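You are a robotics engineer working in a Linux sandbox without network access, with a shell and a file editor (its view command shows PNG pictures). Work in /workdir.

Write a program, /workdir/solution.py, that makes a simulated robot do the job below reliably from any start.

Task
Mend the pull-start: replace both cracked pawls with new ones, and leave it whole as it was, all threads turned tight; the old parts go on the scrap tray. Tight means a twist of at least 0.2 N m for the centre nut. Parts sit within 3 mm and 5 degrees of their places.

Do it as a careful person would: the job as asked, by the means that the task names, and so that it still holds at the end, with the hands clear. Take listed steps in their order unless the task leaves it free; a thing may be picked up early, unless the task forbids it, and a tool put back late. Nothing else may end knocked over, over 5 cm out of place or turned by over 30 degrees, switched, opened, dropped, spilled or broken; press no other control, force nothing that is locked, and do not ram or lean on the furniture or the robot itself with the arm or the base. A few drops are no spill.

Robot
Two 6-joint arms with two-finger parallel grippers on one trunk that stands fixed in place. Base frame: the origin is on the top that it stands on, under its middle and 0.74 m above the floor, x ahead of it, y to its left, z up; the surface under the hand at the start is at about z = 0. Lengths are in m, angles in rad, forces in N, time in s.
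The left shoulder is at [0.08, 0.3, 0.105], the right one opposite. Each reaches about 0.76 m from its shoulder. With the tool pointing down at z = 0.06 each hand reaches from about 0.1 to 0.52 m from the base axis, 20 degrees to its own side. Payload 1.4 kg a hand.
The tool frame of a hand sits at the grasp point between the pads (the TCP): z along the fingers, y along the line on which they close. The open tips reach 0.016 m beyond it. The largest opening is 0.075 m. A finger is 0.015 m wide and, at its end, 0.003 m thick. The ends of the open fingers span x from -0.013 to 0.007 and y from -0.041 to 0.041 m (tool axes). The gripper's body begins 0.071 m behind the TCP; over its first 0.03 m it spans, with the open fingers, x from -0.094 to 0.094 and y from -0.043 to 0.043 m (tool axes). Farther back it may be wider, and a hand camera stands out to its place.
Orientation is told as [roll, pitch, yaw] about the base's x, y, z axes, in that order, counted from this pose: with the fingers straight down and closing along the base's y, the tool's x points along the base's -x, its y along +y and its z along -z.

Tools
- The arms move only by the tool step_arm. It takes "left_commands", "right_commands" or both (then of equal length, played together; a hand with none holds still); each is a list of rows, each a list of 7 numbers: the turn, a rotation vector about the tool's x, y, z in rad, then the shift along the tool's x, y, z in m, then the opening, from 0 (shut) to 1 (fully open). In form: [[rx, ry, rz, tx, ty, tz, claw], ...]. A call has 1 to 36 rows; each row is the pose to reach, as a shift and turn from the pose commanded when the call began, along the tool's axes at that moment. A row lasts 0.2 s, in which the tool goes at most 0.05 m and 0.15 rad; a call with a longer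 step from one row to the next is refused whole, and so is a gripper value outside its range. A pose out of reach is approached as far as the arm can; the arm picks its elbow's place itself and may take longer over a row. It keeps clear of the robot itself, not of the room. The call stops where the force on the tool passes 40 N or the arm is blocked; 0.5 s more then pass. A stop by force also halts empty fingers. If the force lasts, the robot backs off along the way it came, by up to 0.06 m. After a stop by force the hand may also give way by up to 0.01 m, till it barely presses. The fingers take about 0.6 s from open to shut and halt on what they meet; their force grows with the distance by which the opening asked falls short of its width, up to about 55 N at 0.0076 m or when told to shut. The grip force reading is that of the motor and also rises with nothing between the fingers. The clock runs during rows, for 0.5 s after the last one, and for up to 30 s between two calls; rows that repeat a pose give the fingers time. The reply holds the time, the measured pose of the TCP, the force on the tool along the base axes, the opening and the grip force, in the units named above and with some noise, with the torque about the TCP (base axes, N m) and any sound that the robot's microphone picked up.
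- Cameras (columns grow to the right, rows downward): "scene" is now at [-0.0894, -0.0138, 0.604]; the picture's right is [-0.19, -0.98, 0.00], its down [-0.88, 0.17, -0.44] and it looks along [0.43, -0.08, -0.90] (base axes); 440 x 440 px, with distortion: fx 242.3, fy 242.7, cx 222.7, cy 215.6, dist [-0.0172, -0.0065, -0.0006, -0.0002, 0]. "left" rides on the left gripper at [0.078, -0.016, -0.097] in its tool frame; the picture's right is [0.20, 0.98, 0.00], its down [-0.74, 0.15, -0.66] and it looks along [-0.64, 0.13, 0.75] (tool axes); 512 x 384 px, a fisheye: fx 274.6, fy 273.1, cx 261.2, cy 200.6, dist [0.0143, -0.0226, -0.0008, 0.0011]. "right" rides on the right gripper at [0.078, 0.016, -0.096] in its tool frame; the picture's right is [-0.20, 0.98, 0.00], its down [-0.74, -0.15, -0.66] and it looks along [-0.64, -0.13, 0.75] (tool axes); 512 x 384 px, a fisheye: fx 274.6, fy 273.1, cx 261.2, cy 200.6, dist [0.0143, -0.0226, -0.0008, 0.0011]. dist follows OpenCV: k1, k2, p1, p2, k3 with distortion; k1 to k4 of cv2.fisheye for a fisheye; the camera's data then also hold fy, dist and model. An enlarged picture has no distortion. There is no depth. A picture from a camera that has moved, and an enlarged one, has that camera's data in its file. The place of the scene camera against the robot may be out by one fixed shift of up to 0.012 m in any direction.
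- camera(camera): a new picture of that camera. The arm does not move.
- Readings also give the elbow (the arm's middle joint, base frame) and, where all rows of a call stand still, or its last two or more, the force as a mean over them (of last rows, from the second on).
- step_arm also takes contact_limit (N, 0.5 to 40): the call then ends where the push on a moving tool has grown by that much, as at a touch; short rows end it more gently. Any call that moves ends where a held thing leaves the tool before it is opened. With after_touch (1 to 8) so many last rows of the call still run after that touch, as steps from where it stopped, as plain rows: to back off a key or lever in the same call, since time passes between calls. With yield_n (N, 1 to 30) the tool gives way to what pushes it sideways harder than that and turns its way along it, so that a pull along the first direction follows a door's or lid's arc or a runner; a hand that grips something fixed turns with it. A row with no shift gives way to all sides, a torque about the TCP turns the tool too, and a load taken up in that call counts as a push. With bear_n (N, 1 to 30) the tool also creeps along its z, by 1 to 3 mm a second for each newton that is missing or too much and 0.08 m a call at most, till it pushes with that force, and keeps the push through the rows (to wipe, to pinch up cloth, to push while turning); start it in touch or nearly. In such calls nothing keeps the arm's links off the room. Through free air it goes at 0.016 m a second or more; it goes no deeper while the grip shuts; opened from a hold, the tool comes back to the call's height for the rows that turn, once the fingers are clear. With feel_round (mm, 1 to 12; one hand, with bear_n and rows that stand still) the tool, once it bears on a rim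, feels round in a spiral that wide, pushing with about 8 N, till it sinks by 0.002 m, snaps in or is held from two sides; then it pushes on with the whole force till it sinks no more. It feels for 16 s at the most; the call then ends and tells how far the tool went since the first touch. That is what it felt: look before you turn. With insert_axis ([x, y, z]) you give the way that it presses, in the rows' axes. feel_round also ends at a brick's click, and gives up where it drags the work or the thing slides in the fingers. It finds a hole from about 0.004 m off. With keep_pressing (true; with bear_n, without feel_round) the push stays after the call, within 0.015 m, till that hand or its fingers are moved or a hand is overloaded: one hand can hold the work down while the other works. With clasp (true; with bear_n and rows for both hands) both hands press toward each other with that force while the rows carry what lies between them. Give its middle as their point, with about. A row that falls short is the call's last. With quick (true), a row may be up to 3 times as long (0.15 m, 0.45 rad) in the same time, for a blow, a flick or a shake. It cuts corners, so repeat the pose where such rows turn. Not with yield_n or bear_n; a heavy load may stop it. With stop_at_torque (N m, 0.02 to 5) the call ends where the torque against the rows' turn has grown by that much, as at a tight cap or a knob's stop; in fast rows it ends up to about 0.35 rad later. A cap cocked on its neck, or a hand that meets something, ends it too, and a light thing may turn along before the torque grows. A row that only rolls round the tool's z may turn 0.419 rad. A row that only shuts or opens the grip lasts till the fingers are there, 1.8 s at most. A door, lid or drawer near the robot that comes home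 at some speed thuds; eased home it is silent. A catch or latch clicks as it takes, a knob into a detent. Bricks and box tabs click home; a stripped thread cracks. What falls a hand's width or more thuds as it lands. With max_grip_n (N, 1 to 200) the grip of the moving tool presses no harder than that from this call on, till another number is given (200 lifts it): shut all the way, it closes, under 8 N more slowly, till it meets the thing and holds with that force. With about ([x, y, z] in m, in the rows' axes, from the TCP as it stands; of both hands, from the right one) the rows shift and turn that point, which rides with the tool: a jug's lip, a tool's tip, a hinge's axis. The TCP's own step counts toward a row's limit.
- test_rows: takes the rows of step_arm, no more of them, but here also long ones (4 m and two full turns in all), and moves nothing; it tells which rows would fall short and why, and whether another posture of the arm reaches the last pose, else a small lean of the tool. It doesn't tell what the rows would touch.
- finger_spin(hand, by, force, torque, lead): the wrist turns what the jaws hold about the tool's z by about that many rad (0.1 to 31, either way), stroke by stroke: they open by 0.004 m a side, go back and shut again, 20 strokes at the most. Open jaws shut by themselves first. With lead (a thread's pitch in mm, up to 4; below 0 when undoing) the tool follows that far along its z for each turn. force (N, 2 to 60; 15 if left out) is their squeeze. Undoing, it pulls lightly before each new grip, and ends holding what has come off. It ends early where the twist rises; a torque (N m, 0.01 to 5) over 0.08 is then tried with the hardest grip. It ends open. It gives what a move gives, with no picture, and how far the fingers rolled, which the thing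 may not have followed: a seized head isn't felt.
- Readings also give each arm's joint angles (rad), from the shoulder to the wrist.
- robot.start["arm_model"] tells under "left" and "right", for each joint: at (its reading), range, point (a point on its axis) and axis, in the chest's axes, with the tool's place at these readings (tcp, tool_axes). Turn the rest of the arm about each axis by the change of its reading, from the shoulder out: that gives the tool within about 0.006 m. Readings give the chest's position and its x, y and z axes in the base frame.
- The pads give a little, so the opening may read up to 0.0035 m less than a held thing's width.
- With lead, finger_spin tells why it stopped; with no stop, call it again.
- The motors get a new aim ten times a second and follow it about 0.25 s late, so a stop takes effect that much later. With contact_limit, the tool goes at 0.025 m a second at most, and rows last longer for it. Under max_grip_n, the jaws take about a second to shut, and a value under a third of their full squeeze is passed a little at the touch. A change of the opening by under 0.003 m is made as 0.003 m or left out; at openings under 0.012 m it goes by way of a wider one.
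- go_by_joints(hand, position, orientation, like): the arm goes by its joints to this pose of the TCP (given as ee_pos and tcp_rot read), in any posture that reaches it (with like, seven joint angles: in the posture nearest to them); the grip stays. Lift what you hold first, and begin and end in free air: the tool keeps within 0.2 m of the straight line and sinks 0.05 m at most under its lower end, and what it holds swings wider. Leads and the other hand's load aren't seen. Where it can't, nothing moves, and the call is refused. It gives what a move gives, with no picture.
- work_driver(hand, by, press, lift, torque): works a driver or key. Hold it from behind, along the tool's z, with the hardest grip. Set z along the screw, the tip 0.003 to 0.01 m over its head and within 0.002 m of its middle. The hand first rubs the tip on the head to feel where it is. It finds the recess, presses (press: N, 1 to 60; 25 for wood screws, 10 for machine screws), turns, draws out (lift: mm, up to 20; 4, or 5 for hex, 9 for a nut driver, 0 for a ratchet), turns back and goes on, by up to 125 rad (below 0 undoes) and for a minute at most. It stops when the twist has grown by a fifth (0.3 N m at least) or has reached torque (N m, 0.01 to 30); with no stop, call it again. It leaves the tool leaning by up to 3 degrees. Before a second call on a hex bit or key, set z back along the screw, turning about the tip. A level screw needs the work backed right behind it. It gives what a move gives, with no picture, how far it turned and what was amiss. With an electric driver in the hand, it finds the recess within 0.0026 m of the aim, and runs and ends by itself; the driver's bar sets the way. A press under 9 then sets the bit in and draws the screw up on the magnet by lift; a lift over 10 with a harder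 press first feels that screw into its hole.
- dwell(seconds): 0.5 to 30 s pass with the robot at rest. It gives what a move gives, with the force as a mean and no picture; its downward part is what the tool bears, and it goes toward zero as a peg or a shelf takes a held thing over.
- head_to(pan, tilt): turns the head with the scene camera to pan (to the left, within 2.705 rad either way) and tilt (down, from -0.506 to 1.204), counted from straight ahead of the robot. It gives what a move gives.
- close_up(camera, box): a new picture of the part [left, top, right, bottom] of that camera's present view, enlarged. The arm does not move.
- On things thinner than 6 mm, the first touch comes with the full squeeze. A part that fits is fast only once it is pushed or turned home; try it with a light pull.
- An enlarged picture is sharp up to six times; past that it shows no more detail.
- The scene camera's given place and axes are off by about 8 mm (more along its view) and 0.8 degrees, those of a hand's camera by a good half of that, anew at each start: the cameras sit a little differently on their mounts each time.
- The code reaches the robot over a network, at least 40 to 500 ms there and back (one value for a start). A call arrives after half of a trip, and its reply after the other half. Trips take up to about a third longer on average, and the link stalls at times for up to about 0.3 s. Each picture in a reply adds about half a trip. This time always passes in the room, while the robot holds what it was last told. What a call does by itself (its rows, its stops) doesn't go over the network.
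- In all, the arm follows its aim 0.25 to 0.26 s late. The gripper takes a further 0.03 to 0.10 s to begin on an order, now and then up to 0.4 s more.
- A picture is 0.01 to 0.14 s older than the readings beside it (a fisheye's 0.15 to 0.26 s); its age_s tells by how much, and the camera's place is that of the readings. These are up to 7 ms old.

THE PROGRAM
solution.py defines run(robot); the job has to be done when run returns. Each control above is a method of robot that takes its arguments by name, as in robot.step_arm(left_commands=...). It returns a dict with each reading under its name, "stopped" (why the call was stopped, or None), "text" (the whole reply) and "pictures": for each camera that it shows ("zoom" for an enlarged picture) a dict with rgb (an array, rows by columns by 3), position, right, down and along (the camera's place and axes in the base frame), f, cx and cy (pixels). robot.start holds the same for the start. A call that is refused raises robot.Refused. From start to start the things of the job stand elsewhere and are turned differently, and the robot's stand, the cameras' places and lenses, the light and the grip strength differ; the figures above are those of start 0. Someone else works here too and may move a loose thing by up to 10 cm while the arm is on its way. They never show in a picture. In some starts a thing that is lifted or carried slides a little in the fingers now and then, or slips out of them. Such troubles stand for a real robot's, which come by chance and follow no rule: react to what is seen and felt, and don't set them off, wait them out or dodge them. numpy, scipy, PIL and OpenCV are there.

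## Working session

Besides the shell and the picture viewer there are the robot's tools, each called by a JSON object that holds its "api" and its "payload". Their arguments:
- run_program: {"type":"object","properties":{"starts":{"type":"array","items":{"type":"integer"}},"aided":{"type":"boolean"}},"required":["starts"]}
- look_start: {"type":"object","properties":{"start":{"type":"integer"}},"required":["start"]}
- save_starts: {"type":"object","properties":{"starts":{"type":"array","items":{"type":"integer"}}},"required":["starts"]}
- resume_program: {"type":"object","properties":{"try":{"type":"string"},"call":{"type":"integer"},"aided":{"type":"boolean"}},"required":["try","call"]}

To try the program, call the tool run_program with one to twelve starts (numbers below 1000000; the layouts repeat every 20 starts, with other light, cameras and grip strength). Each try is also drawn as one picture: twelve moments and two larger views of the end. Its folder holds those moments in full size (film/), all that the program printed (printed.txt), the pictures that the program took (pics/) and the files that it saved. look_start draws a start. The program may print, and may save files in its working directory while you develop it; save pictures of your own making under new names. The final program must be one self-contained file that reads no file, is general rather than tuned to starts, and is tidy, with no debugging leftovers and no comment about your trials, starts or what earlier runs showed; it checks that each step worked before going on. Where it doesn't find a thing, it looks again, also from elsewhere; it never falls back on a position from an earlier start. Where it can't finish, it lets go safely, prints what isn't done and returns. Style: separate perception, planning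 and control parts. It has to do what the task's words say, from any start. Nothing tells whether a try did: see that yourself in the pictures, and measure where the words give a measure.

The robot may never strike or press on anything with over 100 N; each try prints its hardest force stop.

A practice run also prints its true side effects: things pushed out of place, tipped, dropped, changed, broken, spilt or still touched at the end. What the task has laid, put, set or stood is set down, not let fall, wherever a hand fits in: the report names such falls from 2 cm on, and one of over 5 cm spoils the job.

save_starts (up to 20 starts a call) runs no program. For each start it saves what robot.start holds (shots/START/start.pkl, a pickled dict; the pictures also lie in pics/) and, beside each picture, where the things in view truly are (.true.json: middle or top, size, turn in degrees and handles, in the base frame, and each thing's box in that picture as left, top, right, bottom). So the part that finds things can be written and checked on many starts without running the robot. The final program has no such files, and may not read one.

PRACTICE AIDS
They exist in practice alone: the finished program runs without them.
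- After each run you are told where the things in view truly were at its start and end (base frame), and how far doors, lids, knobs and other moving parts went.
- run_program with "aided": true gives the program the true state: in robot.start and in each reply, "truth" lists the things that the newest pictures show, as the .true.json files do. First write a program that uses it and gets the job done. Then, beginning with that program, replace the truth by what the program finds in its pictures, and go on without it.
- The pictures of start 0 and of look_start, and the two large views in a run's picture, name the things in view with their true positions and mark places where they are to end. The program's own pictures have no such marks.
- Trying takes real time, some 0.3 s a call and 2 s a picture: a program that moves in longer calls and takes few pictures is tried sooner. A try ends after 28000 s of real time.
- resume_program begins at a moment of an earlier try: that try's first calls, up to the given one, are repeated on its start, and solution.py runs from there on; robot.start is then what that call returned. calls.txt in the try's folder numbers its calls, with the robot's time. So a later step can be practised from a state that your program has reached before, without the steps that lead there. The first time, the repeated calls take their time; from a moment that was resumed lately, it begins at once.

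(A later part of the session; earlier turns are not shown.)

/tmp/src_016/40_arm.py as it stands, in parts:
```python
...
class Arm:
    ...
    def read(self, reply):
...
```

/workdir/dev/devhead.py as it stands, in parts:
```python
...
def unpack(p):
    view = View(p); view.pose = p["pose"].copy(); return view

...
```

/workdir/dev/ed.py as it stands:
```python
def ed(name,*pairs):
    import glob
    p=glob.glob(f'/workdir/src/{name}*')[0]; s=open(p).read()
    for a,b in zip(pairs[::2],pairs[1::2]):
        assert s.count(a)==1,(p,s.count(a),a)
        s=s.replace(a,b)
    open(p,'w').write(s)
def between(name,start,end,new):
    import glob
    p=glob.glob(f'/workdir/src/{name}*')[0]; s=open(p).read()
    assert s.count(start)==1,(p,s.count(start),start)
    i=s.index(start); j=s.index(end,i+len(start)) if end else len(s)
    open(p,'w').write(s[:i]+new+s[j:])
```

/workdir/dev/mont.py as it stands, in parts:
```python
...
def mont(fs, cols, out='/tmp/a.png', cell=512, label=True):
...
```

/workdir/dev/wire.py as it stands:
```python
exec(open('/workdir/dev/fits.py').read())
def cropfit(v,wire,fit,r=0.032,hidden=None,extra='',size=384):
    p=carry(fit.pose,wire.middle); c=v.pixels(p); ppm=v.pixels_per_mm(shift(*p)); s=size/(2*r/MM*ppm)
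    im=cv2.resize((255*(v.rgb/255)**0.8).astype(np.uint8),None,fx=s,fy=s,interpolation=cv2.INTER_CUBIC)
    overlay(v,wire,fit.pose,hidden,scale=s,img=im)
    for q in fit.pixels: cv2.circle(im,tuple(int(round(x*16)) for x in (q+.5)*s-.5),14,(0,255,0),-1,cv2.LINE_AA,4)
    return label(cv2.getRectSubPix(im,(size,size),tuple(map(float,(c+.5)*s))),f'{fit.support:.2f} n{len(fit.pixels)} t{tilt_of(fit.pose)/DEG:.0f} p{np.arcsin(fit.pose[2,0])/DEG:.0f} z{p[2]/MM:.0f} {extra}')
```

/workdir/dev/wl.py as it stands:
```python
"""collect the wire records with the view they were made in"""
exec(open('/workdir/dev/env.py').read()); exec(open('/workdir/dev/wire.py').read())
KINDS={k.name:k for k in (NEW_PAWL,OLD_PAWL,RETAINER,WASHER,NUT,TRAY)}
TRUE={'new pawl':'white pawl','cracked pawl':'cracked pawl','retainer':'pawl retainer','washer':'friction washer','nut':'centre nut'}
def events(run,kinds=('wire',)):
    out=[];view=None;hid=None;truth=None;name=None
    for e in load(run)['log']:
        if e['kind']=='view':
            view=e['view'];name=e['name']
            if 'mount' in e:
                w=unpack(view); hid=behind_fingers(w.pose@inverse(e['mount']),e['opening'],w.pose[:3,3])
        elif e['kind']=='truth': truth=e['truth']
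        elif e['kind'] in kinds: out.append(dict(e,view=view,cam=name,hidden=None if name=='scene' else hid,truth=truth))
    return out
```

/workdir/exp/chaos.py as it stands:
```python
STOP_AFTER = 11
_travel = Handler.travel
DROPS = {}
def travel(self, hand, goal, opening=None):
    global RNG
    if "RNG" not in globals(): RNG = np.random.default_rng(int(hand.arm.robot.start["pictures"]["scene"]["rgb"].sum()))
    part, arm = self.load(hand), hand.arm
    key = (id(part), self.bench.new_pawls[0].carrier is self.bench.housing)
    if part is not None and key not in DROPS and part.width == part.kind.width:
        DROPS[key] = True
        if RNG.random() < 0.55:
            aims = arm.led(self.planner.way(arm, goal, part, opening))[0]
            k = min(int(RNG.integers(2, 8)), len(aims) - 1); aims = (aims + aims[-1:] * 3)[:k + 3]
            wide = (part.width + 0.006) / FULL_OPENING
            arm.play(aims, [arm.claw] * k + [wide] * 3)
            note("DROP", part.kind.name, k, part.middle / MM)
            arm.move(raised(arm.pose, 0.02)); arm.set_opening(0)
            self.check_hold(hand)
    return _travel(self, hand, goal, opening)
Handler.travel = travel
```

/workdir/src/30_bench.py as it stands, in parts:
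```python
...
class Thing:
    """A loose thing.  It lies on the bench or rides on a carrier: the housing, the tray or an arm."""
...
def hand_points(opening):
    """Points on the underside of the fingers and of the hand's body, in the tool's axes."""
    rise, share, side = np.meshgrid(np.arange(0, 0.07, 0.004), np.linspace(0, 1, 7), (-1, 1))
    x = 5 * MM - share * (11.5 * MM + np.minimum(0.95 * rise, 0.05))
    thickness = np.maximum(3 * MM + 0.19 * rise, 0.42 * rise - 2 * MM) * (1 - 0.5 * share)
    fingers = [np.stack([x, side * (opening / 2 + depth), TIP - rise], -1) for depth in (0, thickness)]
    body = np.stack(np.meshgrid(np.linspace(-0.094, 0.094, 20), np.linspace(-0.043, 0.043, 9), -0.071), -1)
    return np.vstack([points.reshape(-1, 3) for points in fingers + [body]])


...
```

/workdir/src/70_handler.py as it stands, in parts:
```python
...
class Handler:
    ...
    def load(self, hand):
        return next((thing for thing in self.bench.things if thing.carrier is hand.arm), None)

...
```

```bash
cd /workdir; time python3 dev/mock.py 0 3 12 18 2>&1 | tail -8; cat > exp/nutflip.py <<'E'
SKIP = tuple(range(3, 11)); STOP_AFTER = 11
Thing.lost_at = []
E
python3 dev/build.py --resume 016_start127 3 exp/nutflip.py
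```

```text
Both pawls are replaced and the nut is tight.
0 sim 727 calls 263 cpu 23 wL0.26 rL0.29 cR0.15 cL0.18~ cR0.27 nL0.2~ nL0.2 nL0.28 rL0.29 wL0.26 nL0.22
Both pawls are replaced and the nut is tight.
3 sim 721 calls 258 cpu 26 wL0.23 rL0.23 cR0.15 cR0.12 nR0.15~ nL0.15 nR0.27~ nL0.26 rL0.23 wL0.23 nL0.23
Both pawls are replaced and the nut is tight.
12 sim 753 calls 271 cpu 26 wL0.25 rL0.28 cR0.15 cL0.24~ cR0.26 nR0.26~ nL0.26 nR0.26~ nL0.26 rL0.28 wL0.25 nL0.23
Both pawls are replaced and the nut is tight.
18 sim 691 calls 248 cpu 22 wL0.27 rL0.29 cL0.22 cL0.16 nL0.2 nL0.27 rL0.29 wL0.27 nL0.23
resume 016_start127 at call 101
2402 lines
real	1m39.027s
user	1m38.177s
sys	0m0.145s
```

{"api": "resume_program", "payload": {"try": "016_start127", "call": 101, "aided": true}}

```text
start 127: the program ran to its end; ended at 337 s after 67 calls; force stops 0; side effects: none; picture: runs/017_start127/film.png
truly, at the start (base frame, m): white pawl middle [0.132, -0.112, 0.012], turned 172.0 degrees; white pawl middle [0.179, -0.073, 0.017], turned 10.0 degrees; pawl retainer middle [0.265, 0.1, 0.059], turned -90.0 degrees; centre nut middle [0.265, 0.1, 0.079], turned -90.0 degrees; cracked pawl middle [0.236, 0.086, 0.047], turned -105.0 degrees; cracked pawl middle [0.294, 0.114, 0.047], turned 75.0 degrees; scrap tray middle [0.356, -0.103, 0.024], turned -66.0 degrees; blue t-shirt middle [0.326, -0.417, 0.05], its own corners (two of the hem, then the upper outer ends) [[0.369, -0.318, 0.006], [0.35, -0.35, 0.005], [0.286, -0.32, 0.034], [0.301, -0.32, 0.008]], the middle of its top edge [0.305, -0.475, 0.082], 12% lying open; washing basket middle [0.32, -0.42, 0.045], turned 0.0 degrees; pull-start job board middle [0.3, 0.1, 0.005],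 turned -90.0 degrees; pull-start middle [0.291, 0.1, 0.046], turned -90.0 degrees; pull-start leaflet middle [0.578, 0.094, 0.133], turned -93.0 degrees
truly, at the end (base frame, m): white pawl middle [0.132, -0.111, 0.012], turned 172.0 degrees; white pawl middle [0.179, -0.073, 0.017], turned 10.0 degrees; pawl retainer middle [0.265, 0.1, 0.059], turned -90.0 degrees; friction washer middle [0.264, 0.1, 0.068], turned -90.0 degrees; centre nut middle [0.265, 0.1, 0.086], turned 65.0 degrees; cracked pawl middle [0.236, 0.086, 0.047], turned -105.0 degrees; cracked pawl middle [0.294, 0.113, 0.047], turned 74.0 degrees; scrap tray middle [0.36, -0.098, 0.024], turned -64.0 degrees; blue t-shirt middle [0.326, -0.417, 0.05], its own corners (two of the hem, then the upper outer ends) [[0.369, -0.318, 0.006], [0.35, -0.35, 0.005], [0.286, -0.32, 0.034], [0.301, -0.32, 0.008]], the middle of its top edge [0.305, -0.475, 0.082], 12% lying open; washing basket middle [0.32, -0.42, 0.045], turned 0.0 degrees; pull-start middle [0.291, 0.1, 0.046], turned -90.0 degrees; pull-start job board middle [0.3, 0.1, 0.005], turned -90.0 degrees; pull-start leaflet middle [0.578, 0.094, 0.133], turned -93.0 degrees
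Both pawls are replaced and the nut is tight.
```

```bash
cd /workdir; grep -v -E "^   (spin|home)|^survey|^rim" runs/017_start127/notes.txt | cut -c1-140
```

```text
== STEP 11 start the nut call 101 t 0 18:06:14
leg nut left 0.22 True [ -3.93  -9.48 -44.88] [ -0.21 256.09  99.44  79.5 ]
locate nut [ 0.01 -0.1  -0.    1.    2.74 -3.87] 1.0
      merits 157 117
   tumbled nut 0.9 179 [170.43 165.27  16.12]
      merits 157 120
   tumbled nut 0.92 179 [170.4  165.3   16.17]
   floor 0.2 [-0.    0.    0.   -0.   -0.01 -0.05]
leg nut left 0.18 False [ -56.12 -135.5   -17.71] [ 49.36 164.79 200.1   28.94]
locate nut [179.88   0.    -0.18   0.33   2.28  18.61] 0.0
      merits 0 0
   tumbled nut 0.0 1 [171.56 162.2    9.02]
      merits 0 0
   tumbled nut 0.0 1 [171.56 162.2    9.02]
LOST nut
scan scene nut fit_resting [ -0.06   0.07  -0.13 169.96 162.42  10.71] 0.64
leg nut left 0.21 True [ -3.93  -9.48 -44.88] [ -0.21 256.09  99.44  79.5 ]
locate nut [ 0.   -0.09 -0.    1.08  2.58 -3.95] 1.0
      merits 146 119
   tumbled nut 0.9 179 [170.7  165.23  16.  ]
      merits 160 115
   tumbled nut 0.92 179 [170.71 165.22  15.99]
   floor 0.3 [-0.    0.    0.   -0.01 -0.02 -0.08]
leg nut right 0.18 False [-147.92   61.27   46.67] [-97.78 208.95 -24.96  28.94]
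fingers right [-0.25  0.13 -0.24  3.93  6.3  -0.96] 0.84
fingers right [-0.24 -0.03 -0.11 -0.17  0.06 -0.  ] 0.8
locate nut [-179.74   -0.      0.25   -0.12    1.08   18.27] 0.88
   floor 0.5 [-0.01  0.01  0.    0.    0.01 -0.03]
grip nut 26.3 [ 0.12  0.04 -0.17  0.09  0.3   0.08]
   lower 10.1 [-1.1 -0.2  6.9]
down nut 10.1 [-1.1 -0.2  6.9]
   lower 9.6 [-0.9 -0.3  5.1]
down nut 9.6 [-0.9 -0.3  5.1]
   lower 2.8 [-0.3 -0.1  1.2]
down nut 2.8 [-0.3 -0.1  1.2]
locate nut [ 0.08  0.1  -0.   14.42 24.5  -3.97] 0.93
   floor 4.0 [ 0.    0.06  0.15  1.65 -0.88 -1.9 ]
leg nut left 0.18 True [  0. -10.   0.] [ -0.21 256.09  99.44  79.5 ]
locate nut [ 0.   -0.08 -0.   -3.1  -0.99 -1.11] 1.0
   floor 2.6 [-0.11 -0.23  0.02 -0.57  0.05 -2.04]
grip nut 26.5 [ 0.02 -0.08  0.19 -0.06 -0.11  0.51]
held nut 2 [ 0.07 -0.96  0.   -0.14  0.04  0.04] 0.99
   lower 1.4 [-0.5 -1.4  0.4]
seated nut True [-0.01  0.13 -0.   -0.19  0.31 -1.11] [-0.5 -1.4  0.4]
locate nut [ 0.04 -0.07  0.   -0.61 -0.23 -0.23] 1.0
== END call 168 t 336.8 18:11:34
```

```bash
cd /workdir; python3 - <<'E'
exec(open('/workdir/dev/wl.py').read())
last=None
for e in load('017_start127')['log']:
    if e['kind']=='truth':
        t=[(t['name'][:6],t['centre'],t['tilt']) for t in e['truth'] if t['name'] in('centre nut','scrap tray')]
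        if t!=last and t: print(e['call'],t)
        last=t
    elif e['kind']=='note' and e['text'].startswith(('down','grip','leg','rim','TEXT')): print('     ',e['text'][:120])
ims=[unpack(e['view']).rgb.astype(np.uint8) for e in events('017_start127',('fit',))]
mont(ims,4,cell=300)
E
```

```text
      leg nut left 0.22 True [ -3.93  -9.48 -44.88] [ -0.21 256.09  99.44  79.5 ]
102 [('centre', [0.18, 0.165, 0.018], 180), ('scrap ', [0.356, -0.103, 0.024], 0)]
      leg nut left 0.18 False [ -56.12 -135.5   -17.71] [ 49.36 164.79 200.1   28.94]
      leg nut left 0.21 True [ -3.93  -9.48 -44.88] [ -0.21 256.09  99.44  79.5 ]
      leg nut right 0.18 False [-147.92   61.27   46.67] [-97.78 208.95 -24.96  28.94]
      rim right 59.9 145 0.93 [ 2.1  -0.32  0.75  5.24 -1.95 -6.99]
      rim right 10.5 152 0.97 [ 0.4  -0.1   0.01  0.76  0.64  2.02]
      rim right 3.0 87 1.0 [-0.08 -0.15 -0.01  0.17  1.06  0.33]
      rim right 3.2 171 1.0 [-0.66 -0.31  0.28  0.08  0.01  0.29]
      rim right 8.4 69 0.97 [-1.11 -0.61 -0.14 -1.68  0.2   0.49]
135 [('centre', [0.181, 0.165, 0.018], 180), ('scrap ', [0.356, -0.103, 0.024], 0)]
      grip nut 26.3 [ 0.12  0.04 -0.17  0.09  0.3   0.08]
136 [('centre', [0.215, -0.022, 0.051], 110), ('scrap ', [0.356, -0.103, 0.024], 0)]
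137 [('centre', [0.216, -0.021, 0.034], 110), ('scrap ', [0.356, -0.103, 0.023], 0)]
      down nut 10.1 [-1.1 -0.2  6.9]
138 [('centre', [0.215, -0.021, 0.047], 110), ('scrap ', [0.356, -0.103, 0.024], 0)]
139 [('centre', [0.208, -0.017, 0.053], 110), ('scrap ', [0.356, -0.103, 0.024], 0)]
140 [('centre', [0.207, -0.016, 0.034], 110), ('scrap ', [0.356, -0.103, 0.024], 0)]
      down nut 9.6 [-0.9 -0.3  5.1]
141 [('centre', [0.206, -0.018, 0.051], 110), ('scrap ', [0.356, -0.103, 0.024], 0)]
142 [('centre', [0.207, -0.121, 0.055], 110), ('scrap ', [0.356, -0.103, 0.024], 0)]
143 [('centre', [0.206, -0.121, 0.026], 109), ('scrap ', [0.357, -0.102, 0.024], 0)]
      down nut 2.8 [-0.3 -0.1  1.2]
144 [('centre', [0.224, -0.137, 0.018], 0), ('scrap ', [0.36, -0.098, 0.024], 0)]
      rim right 5.3 35 1.0 [-0.52 -0.12 -0.38 -1.74 -1.79 -0.31]
      leg nut left 0.18 True [  0. -10.   0.] [ -0.21 256.09  99.44  79.5 ]
      rim left 6.6 0 0.0 [ 0.  0.  0. -0.  0.  0.]
      grip nut 26.5 [ 0.02 -0.08  0.19 -0.06 -0.11  0.51]
155 [('centre', [0.263, 0.101, 0.093], 1), ('scrap ', [0.36, -0.098, 0.024], 0)]
      rim left 2.5 191 0.94 [ 0.01 -0.07  0.04 -0.09 -0.49  0.23]
158 [('centre', [0.263, 0.102, 0.093], 1), ('scrap ', [0.36, -0.098, 0.024], 0)]
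159 [('centre', [0.263, 0.101, 0.092], 1), ('scrap ', [0.36, -0.098, 0.024], 0)]
160 [('centre', [0.264, 0.1, 0.092], 1), ('scrap ', [0.36, -0.098, 0.024], 0)]
161 [('centre', [0.265, 0.099, 0.094], 1), ('scrap ', [0.36, -0.098, 0.024], 0)]
162 [('centre', [0.264, 0.1, 0.093], 1), ('scrap ', [0.36, -0.098, 0.024], 0)]
163 [('centre', [0.265, 0.1, 0.086], 0), ('scrap ', [0.36, -0.098, 0.024], 0)]
      rim left 10.9 221 0.98 [ 0.03 -0.11  0.21 -0.08  0.57 -0.1 ]
```

View /workdir/runs/017_start127/film.png

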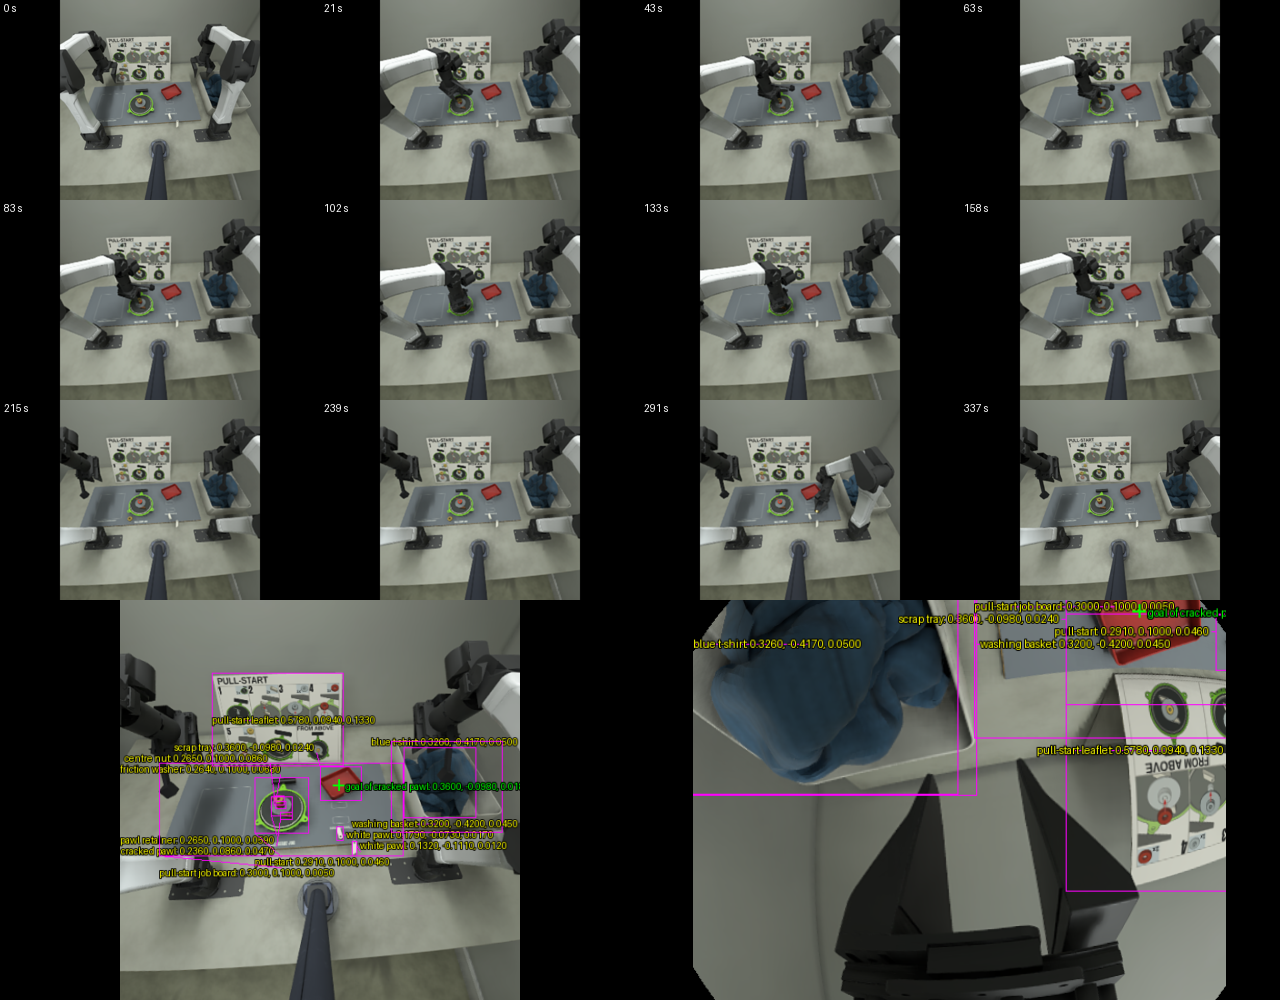

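View /tmp/a.png

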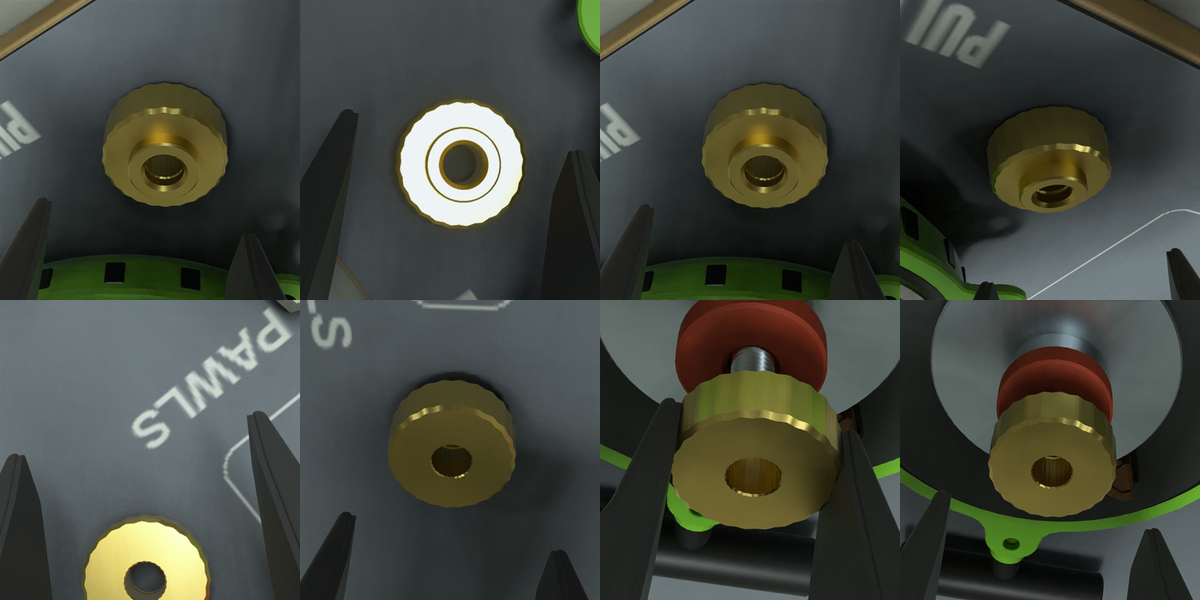

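```bash
cd /workdir; python3 - <<'E'
exec(open('dev/ed.py').read())
ed('30','''    body = np.stack(np.meshgrid(np.linspace(-0.094, 0.094, 20), np.linspace(-0.043, 0.043, 9), -0.071), -1)
    return np.vstack([points.reshape(-1, 3) for points in fingers + [body]])
''','''    body = [np.stack(np.meshgrid(np.linspace(-0.094, 0.094, along), np.linspace(-0.043, 0.043, across), -0.071), -1)
            for along, across in ((20, 9), (48, 2), (2, 22))]
    return np.vstack([points.reshape(-1, 3) for points in fingers + body])
''')
E
python3 dev/mock.py 4 15 2>&1 | tail -4; python3 dev/build.py exp/chaos.py
```

```text
Both pawls are replaced and the nut is tight.
4 sim 712 calls 258 cpu 29 wL0.23 rL0.23 cR0.15 cR0.12 nR0.24~ nL0.13 nR0.27~ nL0.26 rL0.23 wL0.23 nL0.23
Both pawls are replaced and the nut is tight.
15 sim 677 calls 245 cpu 22 wL0.26 rL0.29 cL0.22 cL0.15 nL0.18 nL0.28 rL0.29 wL0.26 nL0.22
2419 lines
```

{"api": "run_program", "payload": {"starts": [123,120,121,136,143,144,149,152,155,158], "aided": true}}

```text
start 123: the program ran to its end; ended at 912 s after 485 calls; force stops 0; side effects: none; picture: runs/018_start123/film.png
truly, at the start (base frame, m): white pawl middle [0.308, -0.179, 0.017], turned -21.0 degrees; white pawl middle [0.211, -0.153, 0.017], turned 78.0 degrees; pawl retainer middle [0.315, 0.05, 0.059], turned -90.0 degrees; centre nut middle [0.315, 0.05, 0.079], turned -90.0 degrees; cracked pawl middle [0.286, 0.036, 0.047], turned -105.0 degrees; cracked pawl middle [0.344, 0.064, 0.047], turned 75.0 degrees; scrap tray middle [0.411, -0.147, 0.024], turned 95.0 degrees; blue t-shirt middle [0.376, -0.467, 0.05], its own corners (two of the hem, then the upper outer ends) [[0.419, -0.368, 0.006], [0.4, -0.4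, 0.005], [0.336, -0.37, 0.034], [0.351, -0.37, 0.008]], the middle of its top edge [0.355, -0.525, 0.082], 12% lying open; washing basket middle [0.37, -0.47, 0.045], turned 0.0 degrees; pull-start middle [0.341, 0.05, 0.046], turned -90.0 degrees; pull-start job board middle [0.35, 0.05, 0.005], turned -90.0 degrees; pull-start leaflet middle [0.638, 0.019, 0.133], turned -90.0 degrees
truly, at the end (base frame, m): white pawl middle [0.342, 0.064, 0.047], turned 74.0 degrees; white pawl middle [0.285, 0.036, 0.047], turned -104.0 degrees; pawl retainer middle [0.313, 0.051, 0.059], turned -86.0 degrees; friction washer middle [0.313, 0.05, 0.068], turned -48.0 degrees; centre nut middle [0.313, 0.05, 0.086], turned -130.0 degrees; cracked pawl middle [0.411, -0.172, 0.021], turned -175.0 degrees; cracked pawl middle [0.408, -0.121, 0.021], turned -39.0 degrees; scrap tray middle [0.411, -0.147, 0.024], turned 95.0 degrees; blue t-shirt middle [0.376, -0.467, 0.05], its own corners (two of the hem, then the upper outer ends) [[0.419, -0.368, 0.006], [0.4, -0.4, 0.005], [0.336, -0.37, 0.034], [0.351, -0.37, 0.008]], the middle of its top edge [0.355, -0.525, 0.082], 12% lying open; washing basket middle [0.37, -0.47, 0.045], turned 0.0 degrees; pull-start middle [0.339, 0.05, 0.046], turned -90.0 degrees; pull-start job board middle [0.35, 0.05, 0.005], turned -90.0 degrees; pull-start leaflet middle [0.638, 0.019, 0.133], turned -90.0 degrees
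The nut slipped out of the left hand.
The cracked pawl slipped out of the right hand.
The cracked pawl slipped out of the left hand.
The new pawl slipped out of the right hand.
The washer slipped out of the left hand.
The nut slipped out of the left hand.
The nut slipped out of the left hand.
Both pawls are replaced and the nut is tight.

start 120: the program ran to its end; ended at 979 s after 441 calls; force stops 0; side effects: none; picture: runs/018_start120/film.png
truly, at the start (base frame, m): white pawl middle [0.255, -0.03, 0.017], turned 138.0 degrees; white pawl middle [0.175, -0.058, 0.017], turned -99.0 degrees; pawl retainer middle [0.265, 0.1, 0.059], turned -90.0 degrees; friction washer middle [0.265, 0.1, 0.068], turned -90.0 degrees; centre nut middle [0.265, 0.1, 0.079], turned -90.0 degrees; cracked pawl middle [0.236, 0.086, 0.047], turned -105.0 degrees; cracked pawl middle [0.294, 0.114, 0.047], turned 75.0 degrees; scrap tray middle [0.405, -0.101, 0.024], turned -102.0 degrees; blue t-shirt middle [0.326, -0.417, 0.05], its own corners (two of the hem, then the upper outer ends) [[0.369, -0.318, 0.006], [0.35, -0.35, 0.005], [0.286, -0.32, 0.034], [0.301, -0.32, 0.008]], the middle of its top edge [0.305, -0.475, 0.082], 12% lying open; washing basket middle [0.32, -0.42, 0.045], turned 0.0 degrees; pull-start job board middle [0.3, 0.1, 0.005], turned -90.0 degrees; pull-start middle [0.291, 0.1, 0.046], turned -90.0 degrees; pull-start leaflet middle [0.576, 0.096, 0.133], turned -89.0 degrees
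truly, at the end (base frame, m): white pawl middle [0.236, 0.086, 0.047], turned -105.0 degrees; white pawl middle [0.294, 0.114, 0.047], turned 75.0 degrees; pawl retainer middle [0.264, 0.1, 0.059], turned -31.0 degrees; friction washer middle [0.264, 0.1, 0.068], turned -14.0 degrees; centre nut middle [0.265, 0.1, 0.086], turned -10.0 degrees; cracked pawl middle [0.409, -0.074, 0.021], turned -146.0 degrees; cracked pawl middle [0.401, -0.123, 0.021], turned -11.0 degrees; scrap tray middle [0.405, -0.101, 0.024], turned -102.0 degrees; blue t-shirt middle [0.326, -0.417, 0.05], its own corners (two of the hem, then the upper outer ends) [[0.369, -0.318, 0.006], [0.35, -0.35, 0.005], [0.286, -0.32, 0.034], [0.301, -0.32, 0.008]], the middle of its top edge [0.305, -0.475, 0.082], 12% lying open; washing basket middle [0.32, -0.42, 0.045], turned 0.0 degrees; pull-start middle [0.291, 0.1, 0.046], turned -90.0 degrees; pull-start job board middle [0.3, 0.1, 0.005], turned -90.0 degrees; pull-start leaflet middle [0.576, 0.096, 0.133], turned -89.0 degrees
The nut slipped out of the left hand.
The washer slipped out of the left hand.
The cracked pawl slipped out of the left hand.
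The retainer slipped out of the left hand.
The washer slipped out of the left hand.
The nut slipped out of the left hand.
Both pawls are replaced and the nut is tight.

start 121: the program ran to its end; ended at 801 s after 409 calls; force stops 0; side effects: none; picture: runs/018_start121/film.png
truly, at the start (base frame, m): white pawl middle [0.191, -0.127, 0.017], turned 5.0 degrees; white pawl middle [0.272, -0.137, 0.017], turned -106.0 degrees; pawl retainer middle [0.265, 0.1, 0.059], turned -90.0 degrees; centre nut middle [0.265, 0.1, 0.079], turned -90.0 degrees; cracked pawl middle [0.236, 0.086, 0.047], turned -105.0 degrees; cracked pawl middle [0.294, 0.114, 0.047], turned 75.0 degrees; scrap tray middle [0.383, -0.112, 0.024], turned 178.0 degrees; blue t-shirt middle [0.326, -0.417, 0.05], its own corners (two of the hem, then the upper outer ends) [[0.369, -0.318, 0.006], [0.35, -0.35, 0.005], [0.286, -0.32, 0.034], [0.301, -0.32, 0.008]], the middle of its top edge [0.305, -0.475, 0.082], 12% lying open; washing basket middle [0.32, -0.42, 0.045], turned 0.0 degrees; pull-start job board middle [0.3, 0.1, 0.005], turned -90.0 degrees; pull-start middle [0.291, 0.1, 0.046], turned -90.0 degrees; pull-start leaflet middle [0.586, 0.114, 0.133], turned -91.0 degrees
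truly, at the end (base frame, m): white pawl middle [0.236, 0.085, 0.047], turned -105.0 degrees; white pawl middle [0.294, 0.113, 0.047], turned 75.0 degrees; pawl retainer middle [0.265, 0.099, 0.059], turned -30.0 degrees; friction washer middle [0.265, 0.099, 0.068], turned -45.0 degrees; centre nut middle [0.265, 0.099, 0.086], turned -160.0 degrees; cracked pawl middle [0.357, -0.11, 0.021], turned -136.0 degrees; cracked pawl middle [0.408, -0.112, 0.021], turned 133.0 degrees; scrap tray middle [0.383, -0.112, 0.024], turned 178.0 degrees; blue t-shirt middle [0.326, -0.417, 0.05], its own corners (two of the hem, then the upper outer ends) [[0.369, -0.318, 0.006], [0.35, -0.35, 0.005], [0.286, -0.32, 0.034], [0.301, -0.32, 0.008]], the middle of its top edge [0.305, -0.475, 0.082], 12% lying open; washing basket middle [0.32, -0.42, 0.045], turned 0.0 degrees; pull-start middle [0.291, 0.099, 0.046], turned -90.0 degrees; pull-start job board middle [0.3, 0.1, 0.005], turned -90.0 degrees; pull-start leaflet middle [0.586, 0.114, 0.133], turned -91.0 degrees
The nut slipped out of the left hand.
The washer slipped out of the left hand.
The new pawl slipped out of the left hand.
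The retainer slipped out of the left hand.
The washer slipped out of the left hand.
The nut slipped out of the left hand.
Both pawls are replaced and the nut is tight.

start 136: the program ran to its end; ended at 578 s after 350 calls; force stops 0; side effects: none; picture: runs/018_start136/film.png
truly, at the start (base frame, m): white pawl middle [0.204, -0.075, 0.017], turned 26.0 degrees; white pawl middle [0.062, -0.088, 0.006], turned -65.0 degrees; pawl retainer middle [0.265, 0.1, 0.059], turned -90.0 degrees; friction washer middle [0.265, 0.1, 0.068], turned -90.0 degrees; centre nut middle [0.265, 0.1, 0.079], turned -90.0 degrees; cracked pawl middle [0.236, 0.086, 0.047], turned -105.0 degrees; cracked pawl middle [0.294, 0.114, 0.047], turned 75.0 degrees; scrap tray middle [0.375, -0.105, 0.024], turned -90.0 degrees; blue t-shirt middle [0.326, -0.417, 0.05], its own corners (two of the hem, then the upper outer ends) [[0.369, -0.318, 0.006], [0.35, -0.35, 0.005], [0.286, -0.32, 0.034], [0.301, -0.32, 0.008]], the middle of its top edge [0.305, -0.475, 0.082], 12% lying open; washing basket middle [0.32, -0.42, 0.045], turned 0.0 degrees; pull-start job board middle [0.3, 0.1, 0.005], turned -90.0 degrees; pull-start middle [0.291, 0.1, 0.046], turned -90.0 degrees; pull-start leaflet middle [0.575, 0.069, 0.133], turned -88.0 degrees
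truly, at the end (base frame, m): white pawl middle [0.293, 0.114, 0.047], turned 75.0 degrees; white pawl middle [0.235, 0.085, 0.047], turned -105.0 degrees; pawl retainer middle [0.264, 0.1, 0.059], turned -30.0 degrees; friction washer middle [0.264, 0.099, 0.068], turned -43.0 degrees; centre nut middle [0.264, 0.1, 0.086], turned -37.0 degrees; cracked pawl middle [0.377, -0.079, 0.021], turned -135.0 degrees; cracked pawl middle [0.371, -0.13, 0.021], turned 135.0 degrees; scrap tray middle [0.375, -0.105, 0.024], turned -90.0 degrees; blue t-shirt middle [0.326, -0.417, 0.05], its own corners (two of the hem, then the upper outer ends) [[0.369, -0.318, 0.006], [0.35, -0.35, 0.005], [0.286, -0.32, 0.034], [0.301, -0.32, 0.008]], the middle of its top edge [0.305, -0.475, 0.082], 12% lying open; washing basket middle [0.32, -0.42, 0.045], turned 0.0 degrees; pull-start middle [0.29, 0.1, 0.046], turned -90.0 degrees; pull-start job board middle [0.3, 0.1, 0.005], turned -90.0 degrees; pull-start leaflet middle [0.575, 0.069, 0.133], turned -88.0 degrees
The washer slipped out of the left hand.
The cracked pawl slipped out of the right hand.
The retainer slipped out of the left hand.
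The washer slipped out of the left hand.
Both pawls are replaced and the nut is tight.

start 143: the program ran to its end; ended at 1614 s after 661 calls; force stops 0; side effects: none; picture: runs/018_start143/film.png
truly, at the start (base frame, m): white pawl middle [0.308, -0.179, 0.017], turned -21.0 degrees; white pawl middle [0.211, -0.153, 0.017], turned 78.0 degrees; pawl retainer middle [0.315, 0.05, 0.059], turned -90.0 degrees; centre nut middle [0.315, 0.05, 0.079], turned -90.0 degrees; cracked pawl middle [0.286, 0.036, 0.047], turned -105.0 degrees; cracked pawl middle [0.344, 0.064, 0.047], turned 75.0 degrees; scrap tray middle [0.411, -0.147, 0.024], turned 95.0 degrees; blue t-shirt middle [0.376, -0.467, 0.05], its own corners (two of the hem, then the upper outer ends) [[0.419, -0.368, 0.006], [0.4, -0.4, 0.005], [0.336, -0.37, 0.034], [0.351, -0.37, 0.008]], the middle of its top edge [0.355, -0.525, 0.082], 12% lying open; washing basket middle [0.37, -0.47, 0.045], turned 0.0 degrees; pull-start middle [0.341, 0.05, 0.046], turned -90.0 degrees; pull-start job board middle [0.35, 0.05, 0.005], turned -90.0 degrees; pull-start leaflet middle [0.638, 0.019, 0.133], turned -90.0 degrees
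truly, at the end (base frame, m): white pawl middle [0.287, 0.035, 0.047], turned -104.0 degrees; white pawl middle [0.344, 0.064, 0.047], turned 75.0 degrees; pawl retainer middle [0.315, 0.05, 0.059], turned -78.0 degrees; friction washer middle [0.316, 0.05, 0.068], turned -52.0 degrees; centre nut middle [0.315, 0.05, 0.086], turned 92.0 degrees; cracked pawl middle [0.412, -0.172, 0.021], turned -175.0 degrees; cracked pawl middle [0.409, -0.123, 0.021], turned 95.0 degrees; scrap tray middle [0.411, -0.147, 0.024], turned 95.0 degrees; blue t-shirt middle [0.376, -0.467, 0.05], its own corners (two of the hem, then the upper outer ends) [[0.419, -0.368, 0.006], [0.4, -0.4, 0.005], [0.336, -0.37, 0.034], [0.351, -0.37, 0.008]], the middle of its top edge [0.355, -0.525, 0.082], 12% lying open; washing basket middle [0.37, -0.47, 0.045], turned 0.0 degrees; pull-start middle [0.341, 0.05, 0.046], turned -90.0 degrees; pull-start job board middle [0.35, 0.05, 0.005], turned -90.0 degrees
The nut slipped out of the left hand.
The washer slipped out of the left hand.
The cracked pawl slipped out of the right hand.
The cracked pawl slipped out of the left hand.
The new pawl slipped out of the right hand.
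The new pawl slipped out of the right hand.
The retainer slipped out of the left hand.
The washer slipped out of the left hand.
Both pawls are replaced and the nut is tight.

start 144: the program ran to its end; ended at 822 s after 436 calls; force stops 0; side effects: none; picture: runs/018_start144/film.png
truly, at the start (base frame, m): white pawl middle [0.184, -0.156, 0.012], turned -42.0 degrees; white pawl middle [0.25, -0.149, 0.017], turned 24.0 degrees; pawl retainer middle [0.315, 0.05, 0.059], turned -90.0 degrees; friction washer middle [0.315, 0.05, 0.068], turned -90.0 degrees; centre nut middle [0.315, 0.05, 0.079], turned -90.0 degrees; cracked pawl middle [0.286, 0.036, 0.047], turned -105.0 degrees; cracked pawl middle [0.344, 0.064, 0.047], turned 75.0 degrees; scrap tray middle [0.425, -0.155, 0.024], turned -90.0 degrees; blue t-shirt middle [0.376, -0.467, 0.05], its own corners (two of the hem, then the upper outer ends) [[0.419, -0.368, 0.006], [0.4, -0.4, 0.005], [0.336, -0.37, 0.034], [0.351, -0.37, 0.008]], the middle of its top edge [0.355, -0.525, 0.082], 12% lying open; washing basket middle [0.37, -0.47, 0.045], turned 0.0 degrees; pull-start middle [0.341, 0.05, 0.046], turned -90.0 degrees; pull-start job board middle [0.35, 0.05, 0.005], turned -90.0 degrees; pull-start leaflet middle [0.628, 0.088, 0.133], turned -92.0 degrees
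truly, at the end (base frame, m): white pawl middle [0.343, 0.065, 0.047], turned 75.0 degrees; white pawl middle [0.285, 0.037, 0.047], turned -105.0 degrees; pawl retainer middle [0.314, 0.051, 0.059], turned -104.0 degrees; friction washer middle [0.314, 0.051, 0.068], turned -28.0 degrees; centre nut middle [0.315, 0.05, 0.086], turned 25.0 degrees; cracked pawl middle [0.424, -0.179, 0.021], turned -180.0 degrees; cracked pawl middle [0.428, -0.129, 0.021], turned 44.0 degrees; scrap tray middle [0.425, -0.155, 0.024], turned -90.0 degrees; blue t-shirt middle [0.376, -0.467, 0.05], its own corners (two of the hem, then the upper outer ends) [[0.419, -0.368, 0.006], [0.4, -0.4, 0.005], [0.336, -0.37, 0.034], [0.351, -0.37, 0.008]], the middle of its top edge [0.355, -0.525, 0.082], 12% lying open; washing basket middle [0.37, -0.47, 0.045], turned 0.0 degrees; pull-start middle [0.341, 0.051, 0.046], turned -90.0 degrees; pull-start job board middle [0.35, 0.05, 0.005], turned -90.0 degrees; pull-start leaflet middle [0.628, 0.088, 0.133], turned -92.0 degrees
The nut slipped out of the left hand.
The retainer slipped out of the left hand.
The cracked pawl slipped out of the right hand.
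The new pawl slipped out of the right hand.
The new pawl slipped out of the right hand.
The washer slipped out of the left hand.
The nut slipped out of the left hand.
Both pawls are replaced and the nut is tight.

start 149: the program ran to its end; ended at 2221 s after 736 calls; force stops 0; side effects: none; picture: runs/018_start149/film.png
truly, at the start (base frame, m): white pawl middle [0.299, -0.076, 0.017], turned -77.0 degrees; white pawl middle [0.184, -0.105, 0.013], turned -2.0 degrees; pawl retainer middle [0.315, 0.1, 0.059], turned -90.0 degrees; friction washer middle [0.315, 0.1, 0.068], turned -90.0 degrees; centre nut middle [0.315, 0.1, 0.079], turned -90.0 degrees; cracked pawl middle [0.286, 0.086, 0.047], turned -105.0 degrees; cracked pawl middle [0.344, 0.114, 0.047], turned 75.0 degrees; scrap tray middle [0.461, -0.087, 0.024], turned -95.0 degrees; blue t-shirt middle [0.376, -0.417, 0.05], its own corners (two of the hem, then the upper outer ends) [[0.419, -0.318, 0.006], [0.4, -0.35, 0.005], [0.336, -0.32, 0.034], [0.351, -0.32, 0.008]], the middle of its top edge [0.355, -0.475, 0.082], 12% lying open; washing basket middle [0.37, -0.42, 0.045], turned 0.0 degrees; pull-start middle [0.341, 0.1, 0.046], turned -90.0 degrees; pull-start job board middle [0.35, 0.1, 0.005], turned -90.0 degrees; pull-start leaflet middle [0.63, 0.1, 0.133], turned -90.0 degrees
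truly, at the end (base frame, m): white pawl middle [0.343, 0.114, 0.047], turned 75.0 degrees; white pawl middle [0.285, 0.087, 0.047], turned -105.0 degrees; pawl retainer middle [0.314, 0.101, 0.059], turned -60.0 degrees; friction washer middle [0.314, 0.101, 0.068], turned 68.0 degrees; centre nut middle [0.314, 0.101, 0.086], turned -51.0 degrees; cracked pawl middle [0.462, -0.059, 0.021], turned -140.0 degrees; cracked pawl middle [0.46, -0.114, 0.021], turned 131.0 degrees; scrap tray middle [0.461, -0.087, 0.024], turned -95.0 degrees; blue t-shirt middle [0.376, -0.417, 0.05], its own corners (two of the hem, then the upper outer ends) [[0.419, -0.318, 0.006], [0.4, -0.35, 0.005], [0.336, -0.32, 0.034], [0.351, -0.32, 0.008]], the middle of its top edge [0.355, -0.475, 0.082], 12% lying open; washing basket middle [0.37, -0.42, 0.045], turned 0.0 degrees; pull-start middle [0.34, 0.101, 0.046], turned -90.0 degrees; pull-start job board middle [0.35, 0.1, 0.005], turned -90.0 degrees; pull-start leaflet middle [0.63, 0.1, 0.133], turned -90.0 degrees
The nut slipped out of the left hand.
The washer slipped out of the left hand.
The cracked pawl slipped out of the left hand.
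The new pawl slipped out of the left hand.
The new pawl slipped out of the right hand.
The retainer slipped out of the left hand.
The retainer slipped out of the left hand.
The washer slipped out of the left hand.
The nut slipped out of the left hand.
The nut slipped out of the left hand.
Both pawls are replaced and the nut is tight.

start 152: the program ran to its end; ended at 421 s after 197 calls; force stops 0; side effects: recoil old0 is still touched; picture: runs/018_start152/film.png
truly, at the start (base frame, m): white pawl middle [0.221, -0.083, 0.017], turned 48.0 degrees; white pawl middle [0.325, -0.046, 0.017], turned 97.0 degrees; pawl retainer middle [0.315, 0.15, 0.059], turned -90.0 degrees; friction washer middle [0.315, 0.15, 0.068], turned -90.0 degrees; centre nut middle [0.315, 0.15, 0.079], turned -90.0 degrees; cracked pawl middle [0.286, 0.136, 0.047], turned -105.0 degrees; cracked pawl middle [0.344, 0.164, 0.047], turned 75.0 degrees; scrap tray middle [0.425, -0.055, 0.024], turned -90.0 degrees; blue t-shirt middle [0.376, -0.367, 0.049], its own corners (two of the hem, then the upper outer ends) [[0.419, -0.268, 0.006], [0.4, -0.3, 0.005], [0.336, -0.27, 0.035], [0.351, -0.27, 0.008]], the middle of its top edge [0.354, -0.426, 0.082], 12% lying open; washing basket middle [0.37, -0.37, 0.045], turned 0.0 degrees; pull-start middle [0.341, 0.15, 0.046], turned -90.0 degrees; pull-start job board middle [0.35, 0.15, 0.005], turned -90.0 degrees; pull-start leaflet middle [0.633, 0.134, 0.133], turned -92.0 degrees
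truly, at the end (base frame, m): white pawl middle [0.221, -0.083, 0.017], turned 48.0 degrees; white pawl middle [0.325, -0.046, 0.017], turned 97.0 degrees; pawl retainer middle [0.425, 0.268, 0.017], turned -90.0 degrees; friction washer middle [0.381, 0.344, 0.014], turned -26.0 degrees; centre nut middle [0.319, 0.343, 0.018], turned -173.0 degrees; cracked pawl middle [0.42, -0.037, 0.031], turned -29.0 degrees; scrap tray middle [0.425, -0.055, 0.024], turned -90.0 degrees; blue t-shirt middle [0.376, -0.367, 0.05], its own corners (two of the hem, then the upper outer ends) [[0.419, -0.268, 0.006], [0.4, -0.3, 0.005], [0.337, -0.27, 0.034], [0.351, -0.27, 0.008]], the middle of its top edge [0.354, -0.426, 0.082], 12% lying open; pull-start job board middle [0.35, 0.15, 0.005], turned -90.0 degrees; pull-start middle [0.339, 0.151, 0.046], turned -90.0 degrees; washing basket middle [0.37, -0.37, 0.045], turned 0.0 degrees; pull-start leaflet middle [0.633, 0.134, 0.133], turned -92.0 degrees
The retainer slipped out of the left hand.
The cracked pawl slipped out of the left hand.
Could not scrap the first cracked pawl: after several tries, the left arm cannot reach a place.
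Not done: scrap the first cracked pawl; scrap the second cracked pawl; fit the first new pawl; fit the second new pawl; fit the retainer; fit the washer; start the nut; run the nut down; tighten the nut.
Could not take the hands clear: after several tries, the left arm cannot reach a place.

start 155: the program ran to its end; ended at 522 s after 331 calls; force stops 0; side effects: none; picture: runs/018_start155/film.png
truly, at the start (base frame, m): white pawl middle [0.207, -0.126, 0.017], turned -168.0 degrees; white pawl middle [0.121, -0.033, 0.006], turned -63.0 degrees; pawl retainer middle [0.265, 0.1, 0.059], turned -90.0 degrees; friction washer middle [0.265, 0.1, 0.068], turned -90.0 degrees; centre nut middle [0.265, 0.1, 0.079], turned -90.0 degrees; cracked pawl middle [0.236, 0.086, 0.047], turned -105.0 degrees; cracked pawl middle [0.294, 0.114, 0.047], turned 75.0 degrees; scrap tray middle [0.325, -0.104, 0.024], turned 152.0 degrees; blue t-shirt middle [0.326, -0.417, 0.05], its own corners (two of the hem, then the upper outer ends) [[0.369, -0.318, 0.006], [0.35, -0.35, 0.005], [0.286, -0.32, 0.034], [0.301, -0.32, 0.008]], the middle of its top edge [0.305, -0.475, 0.082], 12% lying open; washing basket middle [0.32, -0.42, 0.045], turned 0.0 degrees; pull-start job board middle [0.3, 0.1, 0.005], turned -90.0 degrees; pull-start middle [0.291, 0.1, 0.046], turned -90.0 degrees; pull-start leaflet middle [0.576, 0.114, 0.133], turned -89.0 degrees
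truly, at the end (base frame, m): white pawl middle [0.293, 0.113, 0.047], turned 75.0 degrees; white pawl middle [0.236, 0.085, 0.047], turned -105.0 degrees; pawl retainer middle [0.265, 0.099, 0.059], turned -90.0 degrees; friction washer middle [0.265, 0.099, 0.068], turned -29.0 degrees; centre nut middle [0.265, 0.099, 0.086], turned -21.0 degrees; cracked pawl middle [0.303, -0.093, 0.021], turned -73.0 degrees; cracked pawl middle [0.346, -0.117, 0.021], turned -118.0 degrees; scrap tray middle [0.325, -0.104, 0.024], turned 152.0 degrees; blue t-shirt middle [0.326, -0.417, 0.05], its own corners (two of the hem, then the upper outer ends) [[0.369, -0.318, 0.006], [0.35, -0.35, 0.005], [0.286, -0.32, 0.034], [0.301, -0.32, 0.008]], the middle of its top edge [0.305, -0.475, 0.082], 12% lying open; washing basket middle [0.32, -0.42, 0.045], turned 0.0 degrees; pull-start middle [0.291, 0.099, 0.046], turned -90.0 degrees; pull-start job board middle [0.3, 0.1, 0.005], turned -90.0 degrees; pull-start leaflet middle [0.576, 0.114, 0.133], turned -89.0 degrees
The cracked pawl slipped out of the left hand.
The new pawl slipped out of the left hand.
The new pawl slipped out of the left hand.
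The washer slipped out of the left hand.
The nut slipped out of the left hand.
Both pawls are replaced and the nut is tight.

start 158: the program ran to its end; ended at 753 s after 443 calls; force stops 0; side effects: none; picture: runs/018_start158/film.png
truly, at the start (base frame, m): white pawl middle [0.178, -0.033, 0.017], turned 178.0 degrees; white pawl middle [0.169, 0.004, 0.017], turned -160.0 degrees; pawl retainer middle [0.265, 0.15, 0.059], turned -90.0 degrees; friction washer middle [0.265, 0.15, 0.068], turned -90.0 degrees; centre nut middle [0.265, 0.15, 0.079], turned -90.0 degrees; cracked pawl middle [0.236, 0.136, 0.047], turned -105.0 degrees; cracked pawl middle [0.294, 0.164, 0.047], turned 75.0 degrees; scrap tray middle [0.335, -0.066, 0.024], turned -111.0 degrees; blue t-shirt middle [0.326, -0.367, 0.05], its own corners (two of the hem, then the upper outer ends) [[0.369, -0.268, 0.006], [0.35, -0.3, 0.005], [0.286, -0.27, 0.035], [0.301, -0.27, 0.008]], the middle of its top edge [0.304, -0.426, 0.082], 12% lying open; washing basket middle [0.32, -0.37, 0.045], turned 0.0 degrees; pull-start job board middle [0.3, 0.15, 0.005], turned -90.0 degrees; pull-start middle [0.291, 0.15, 0.046], turned -90.0 degrees; pull-start leaflet middle [0.58, 0.15, 0.133], turned -90.0 degrees
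truly, at the end (base frame, m): white pawl middle [0.236, 0.135, 0.047], turned -105.0 degrees; white pawl middle [0.294, 0.163, 0.047], turned 75.0 degrees; pawl retainer middle [0.265, 0.15, 0.059], turned -57.0 degrees; friction washer middle [0.266, 0.149, 0.068], turned -13.0 degrees; centre nut middle [0.265, 0.15, 0.086], turned -25.0 degrees; cracked pawl middle [0.329, -0.089, 0.021], turned -156.0 degrees; cracked pawl middle [0.345, -0.043, 0.021], turned -21.0 degrees; scrap tray middle [0.335, -0.066, 0.024], turned -111.0 degrees; blue t-shirt middle [0.326, -0.367, 0.05], its own corners (two of the hem, then the upper outer ends) [[0.369, -0.268, 0.006], [0.35, -0.3, 0.005], [0.286, -0.27, 0.034], [0.301, -0.27, 0.008]], the middle of its top edge [0.304, -0.426, 0.082], 12% lying open; washing basket middle [0.32, -0.37, 0.045], turned 0.0 degrees; pull-start middle [0.291, 0.15, 0.046], turned -90.0 degrees; pull-start job board middle [0.3, 0.15, 0.005], turned -90.0 degrees; pull-start leaflet middle [0.58, 0.15, 0.133], turned -90.0 degrees
The washer slipped out of the left hand.
The cracked pawl slipped out of the left hand.
The cracked pawl slipped out of the left hand.
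The new pawl slipped out of the left hand.
The retainer slipped out of the left hand.
The washer slipped out of the left hand.
Both pawls are replaced and the nut is tight.
```

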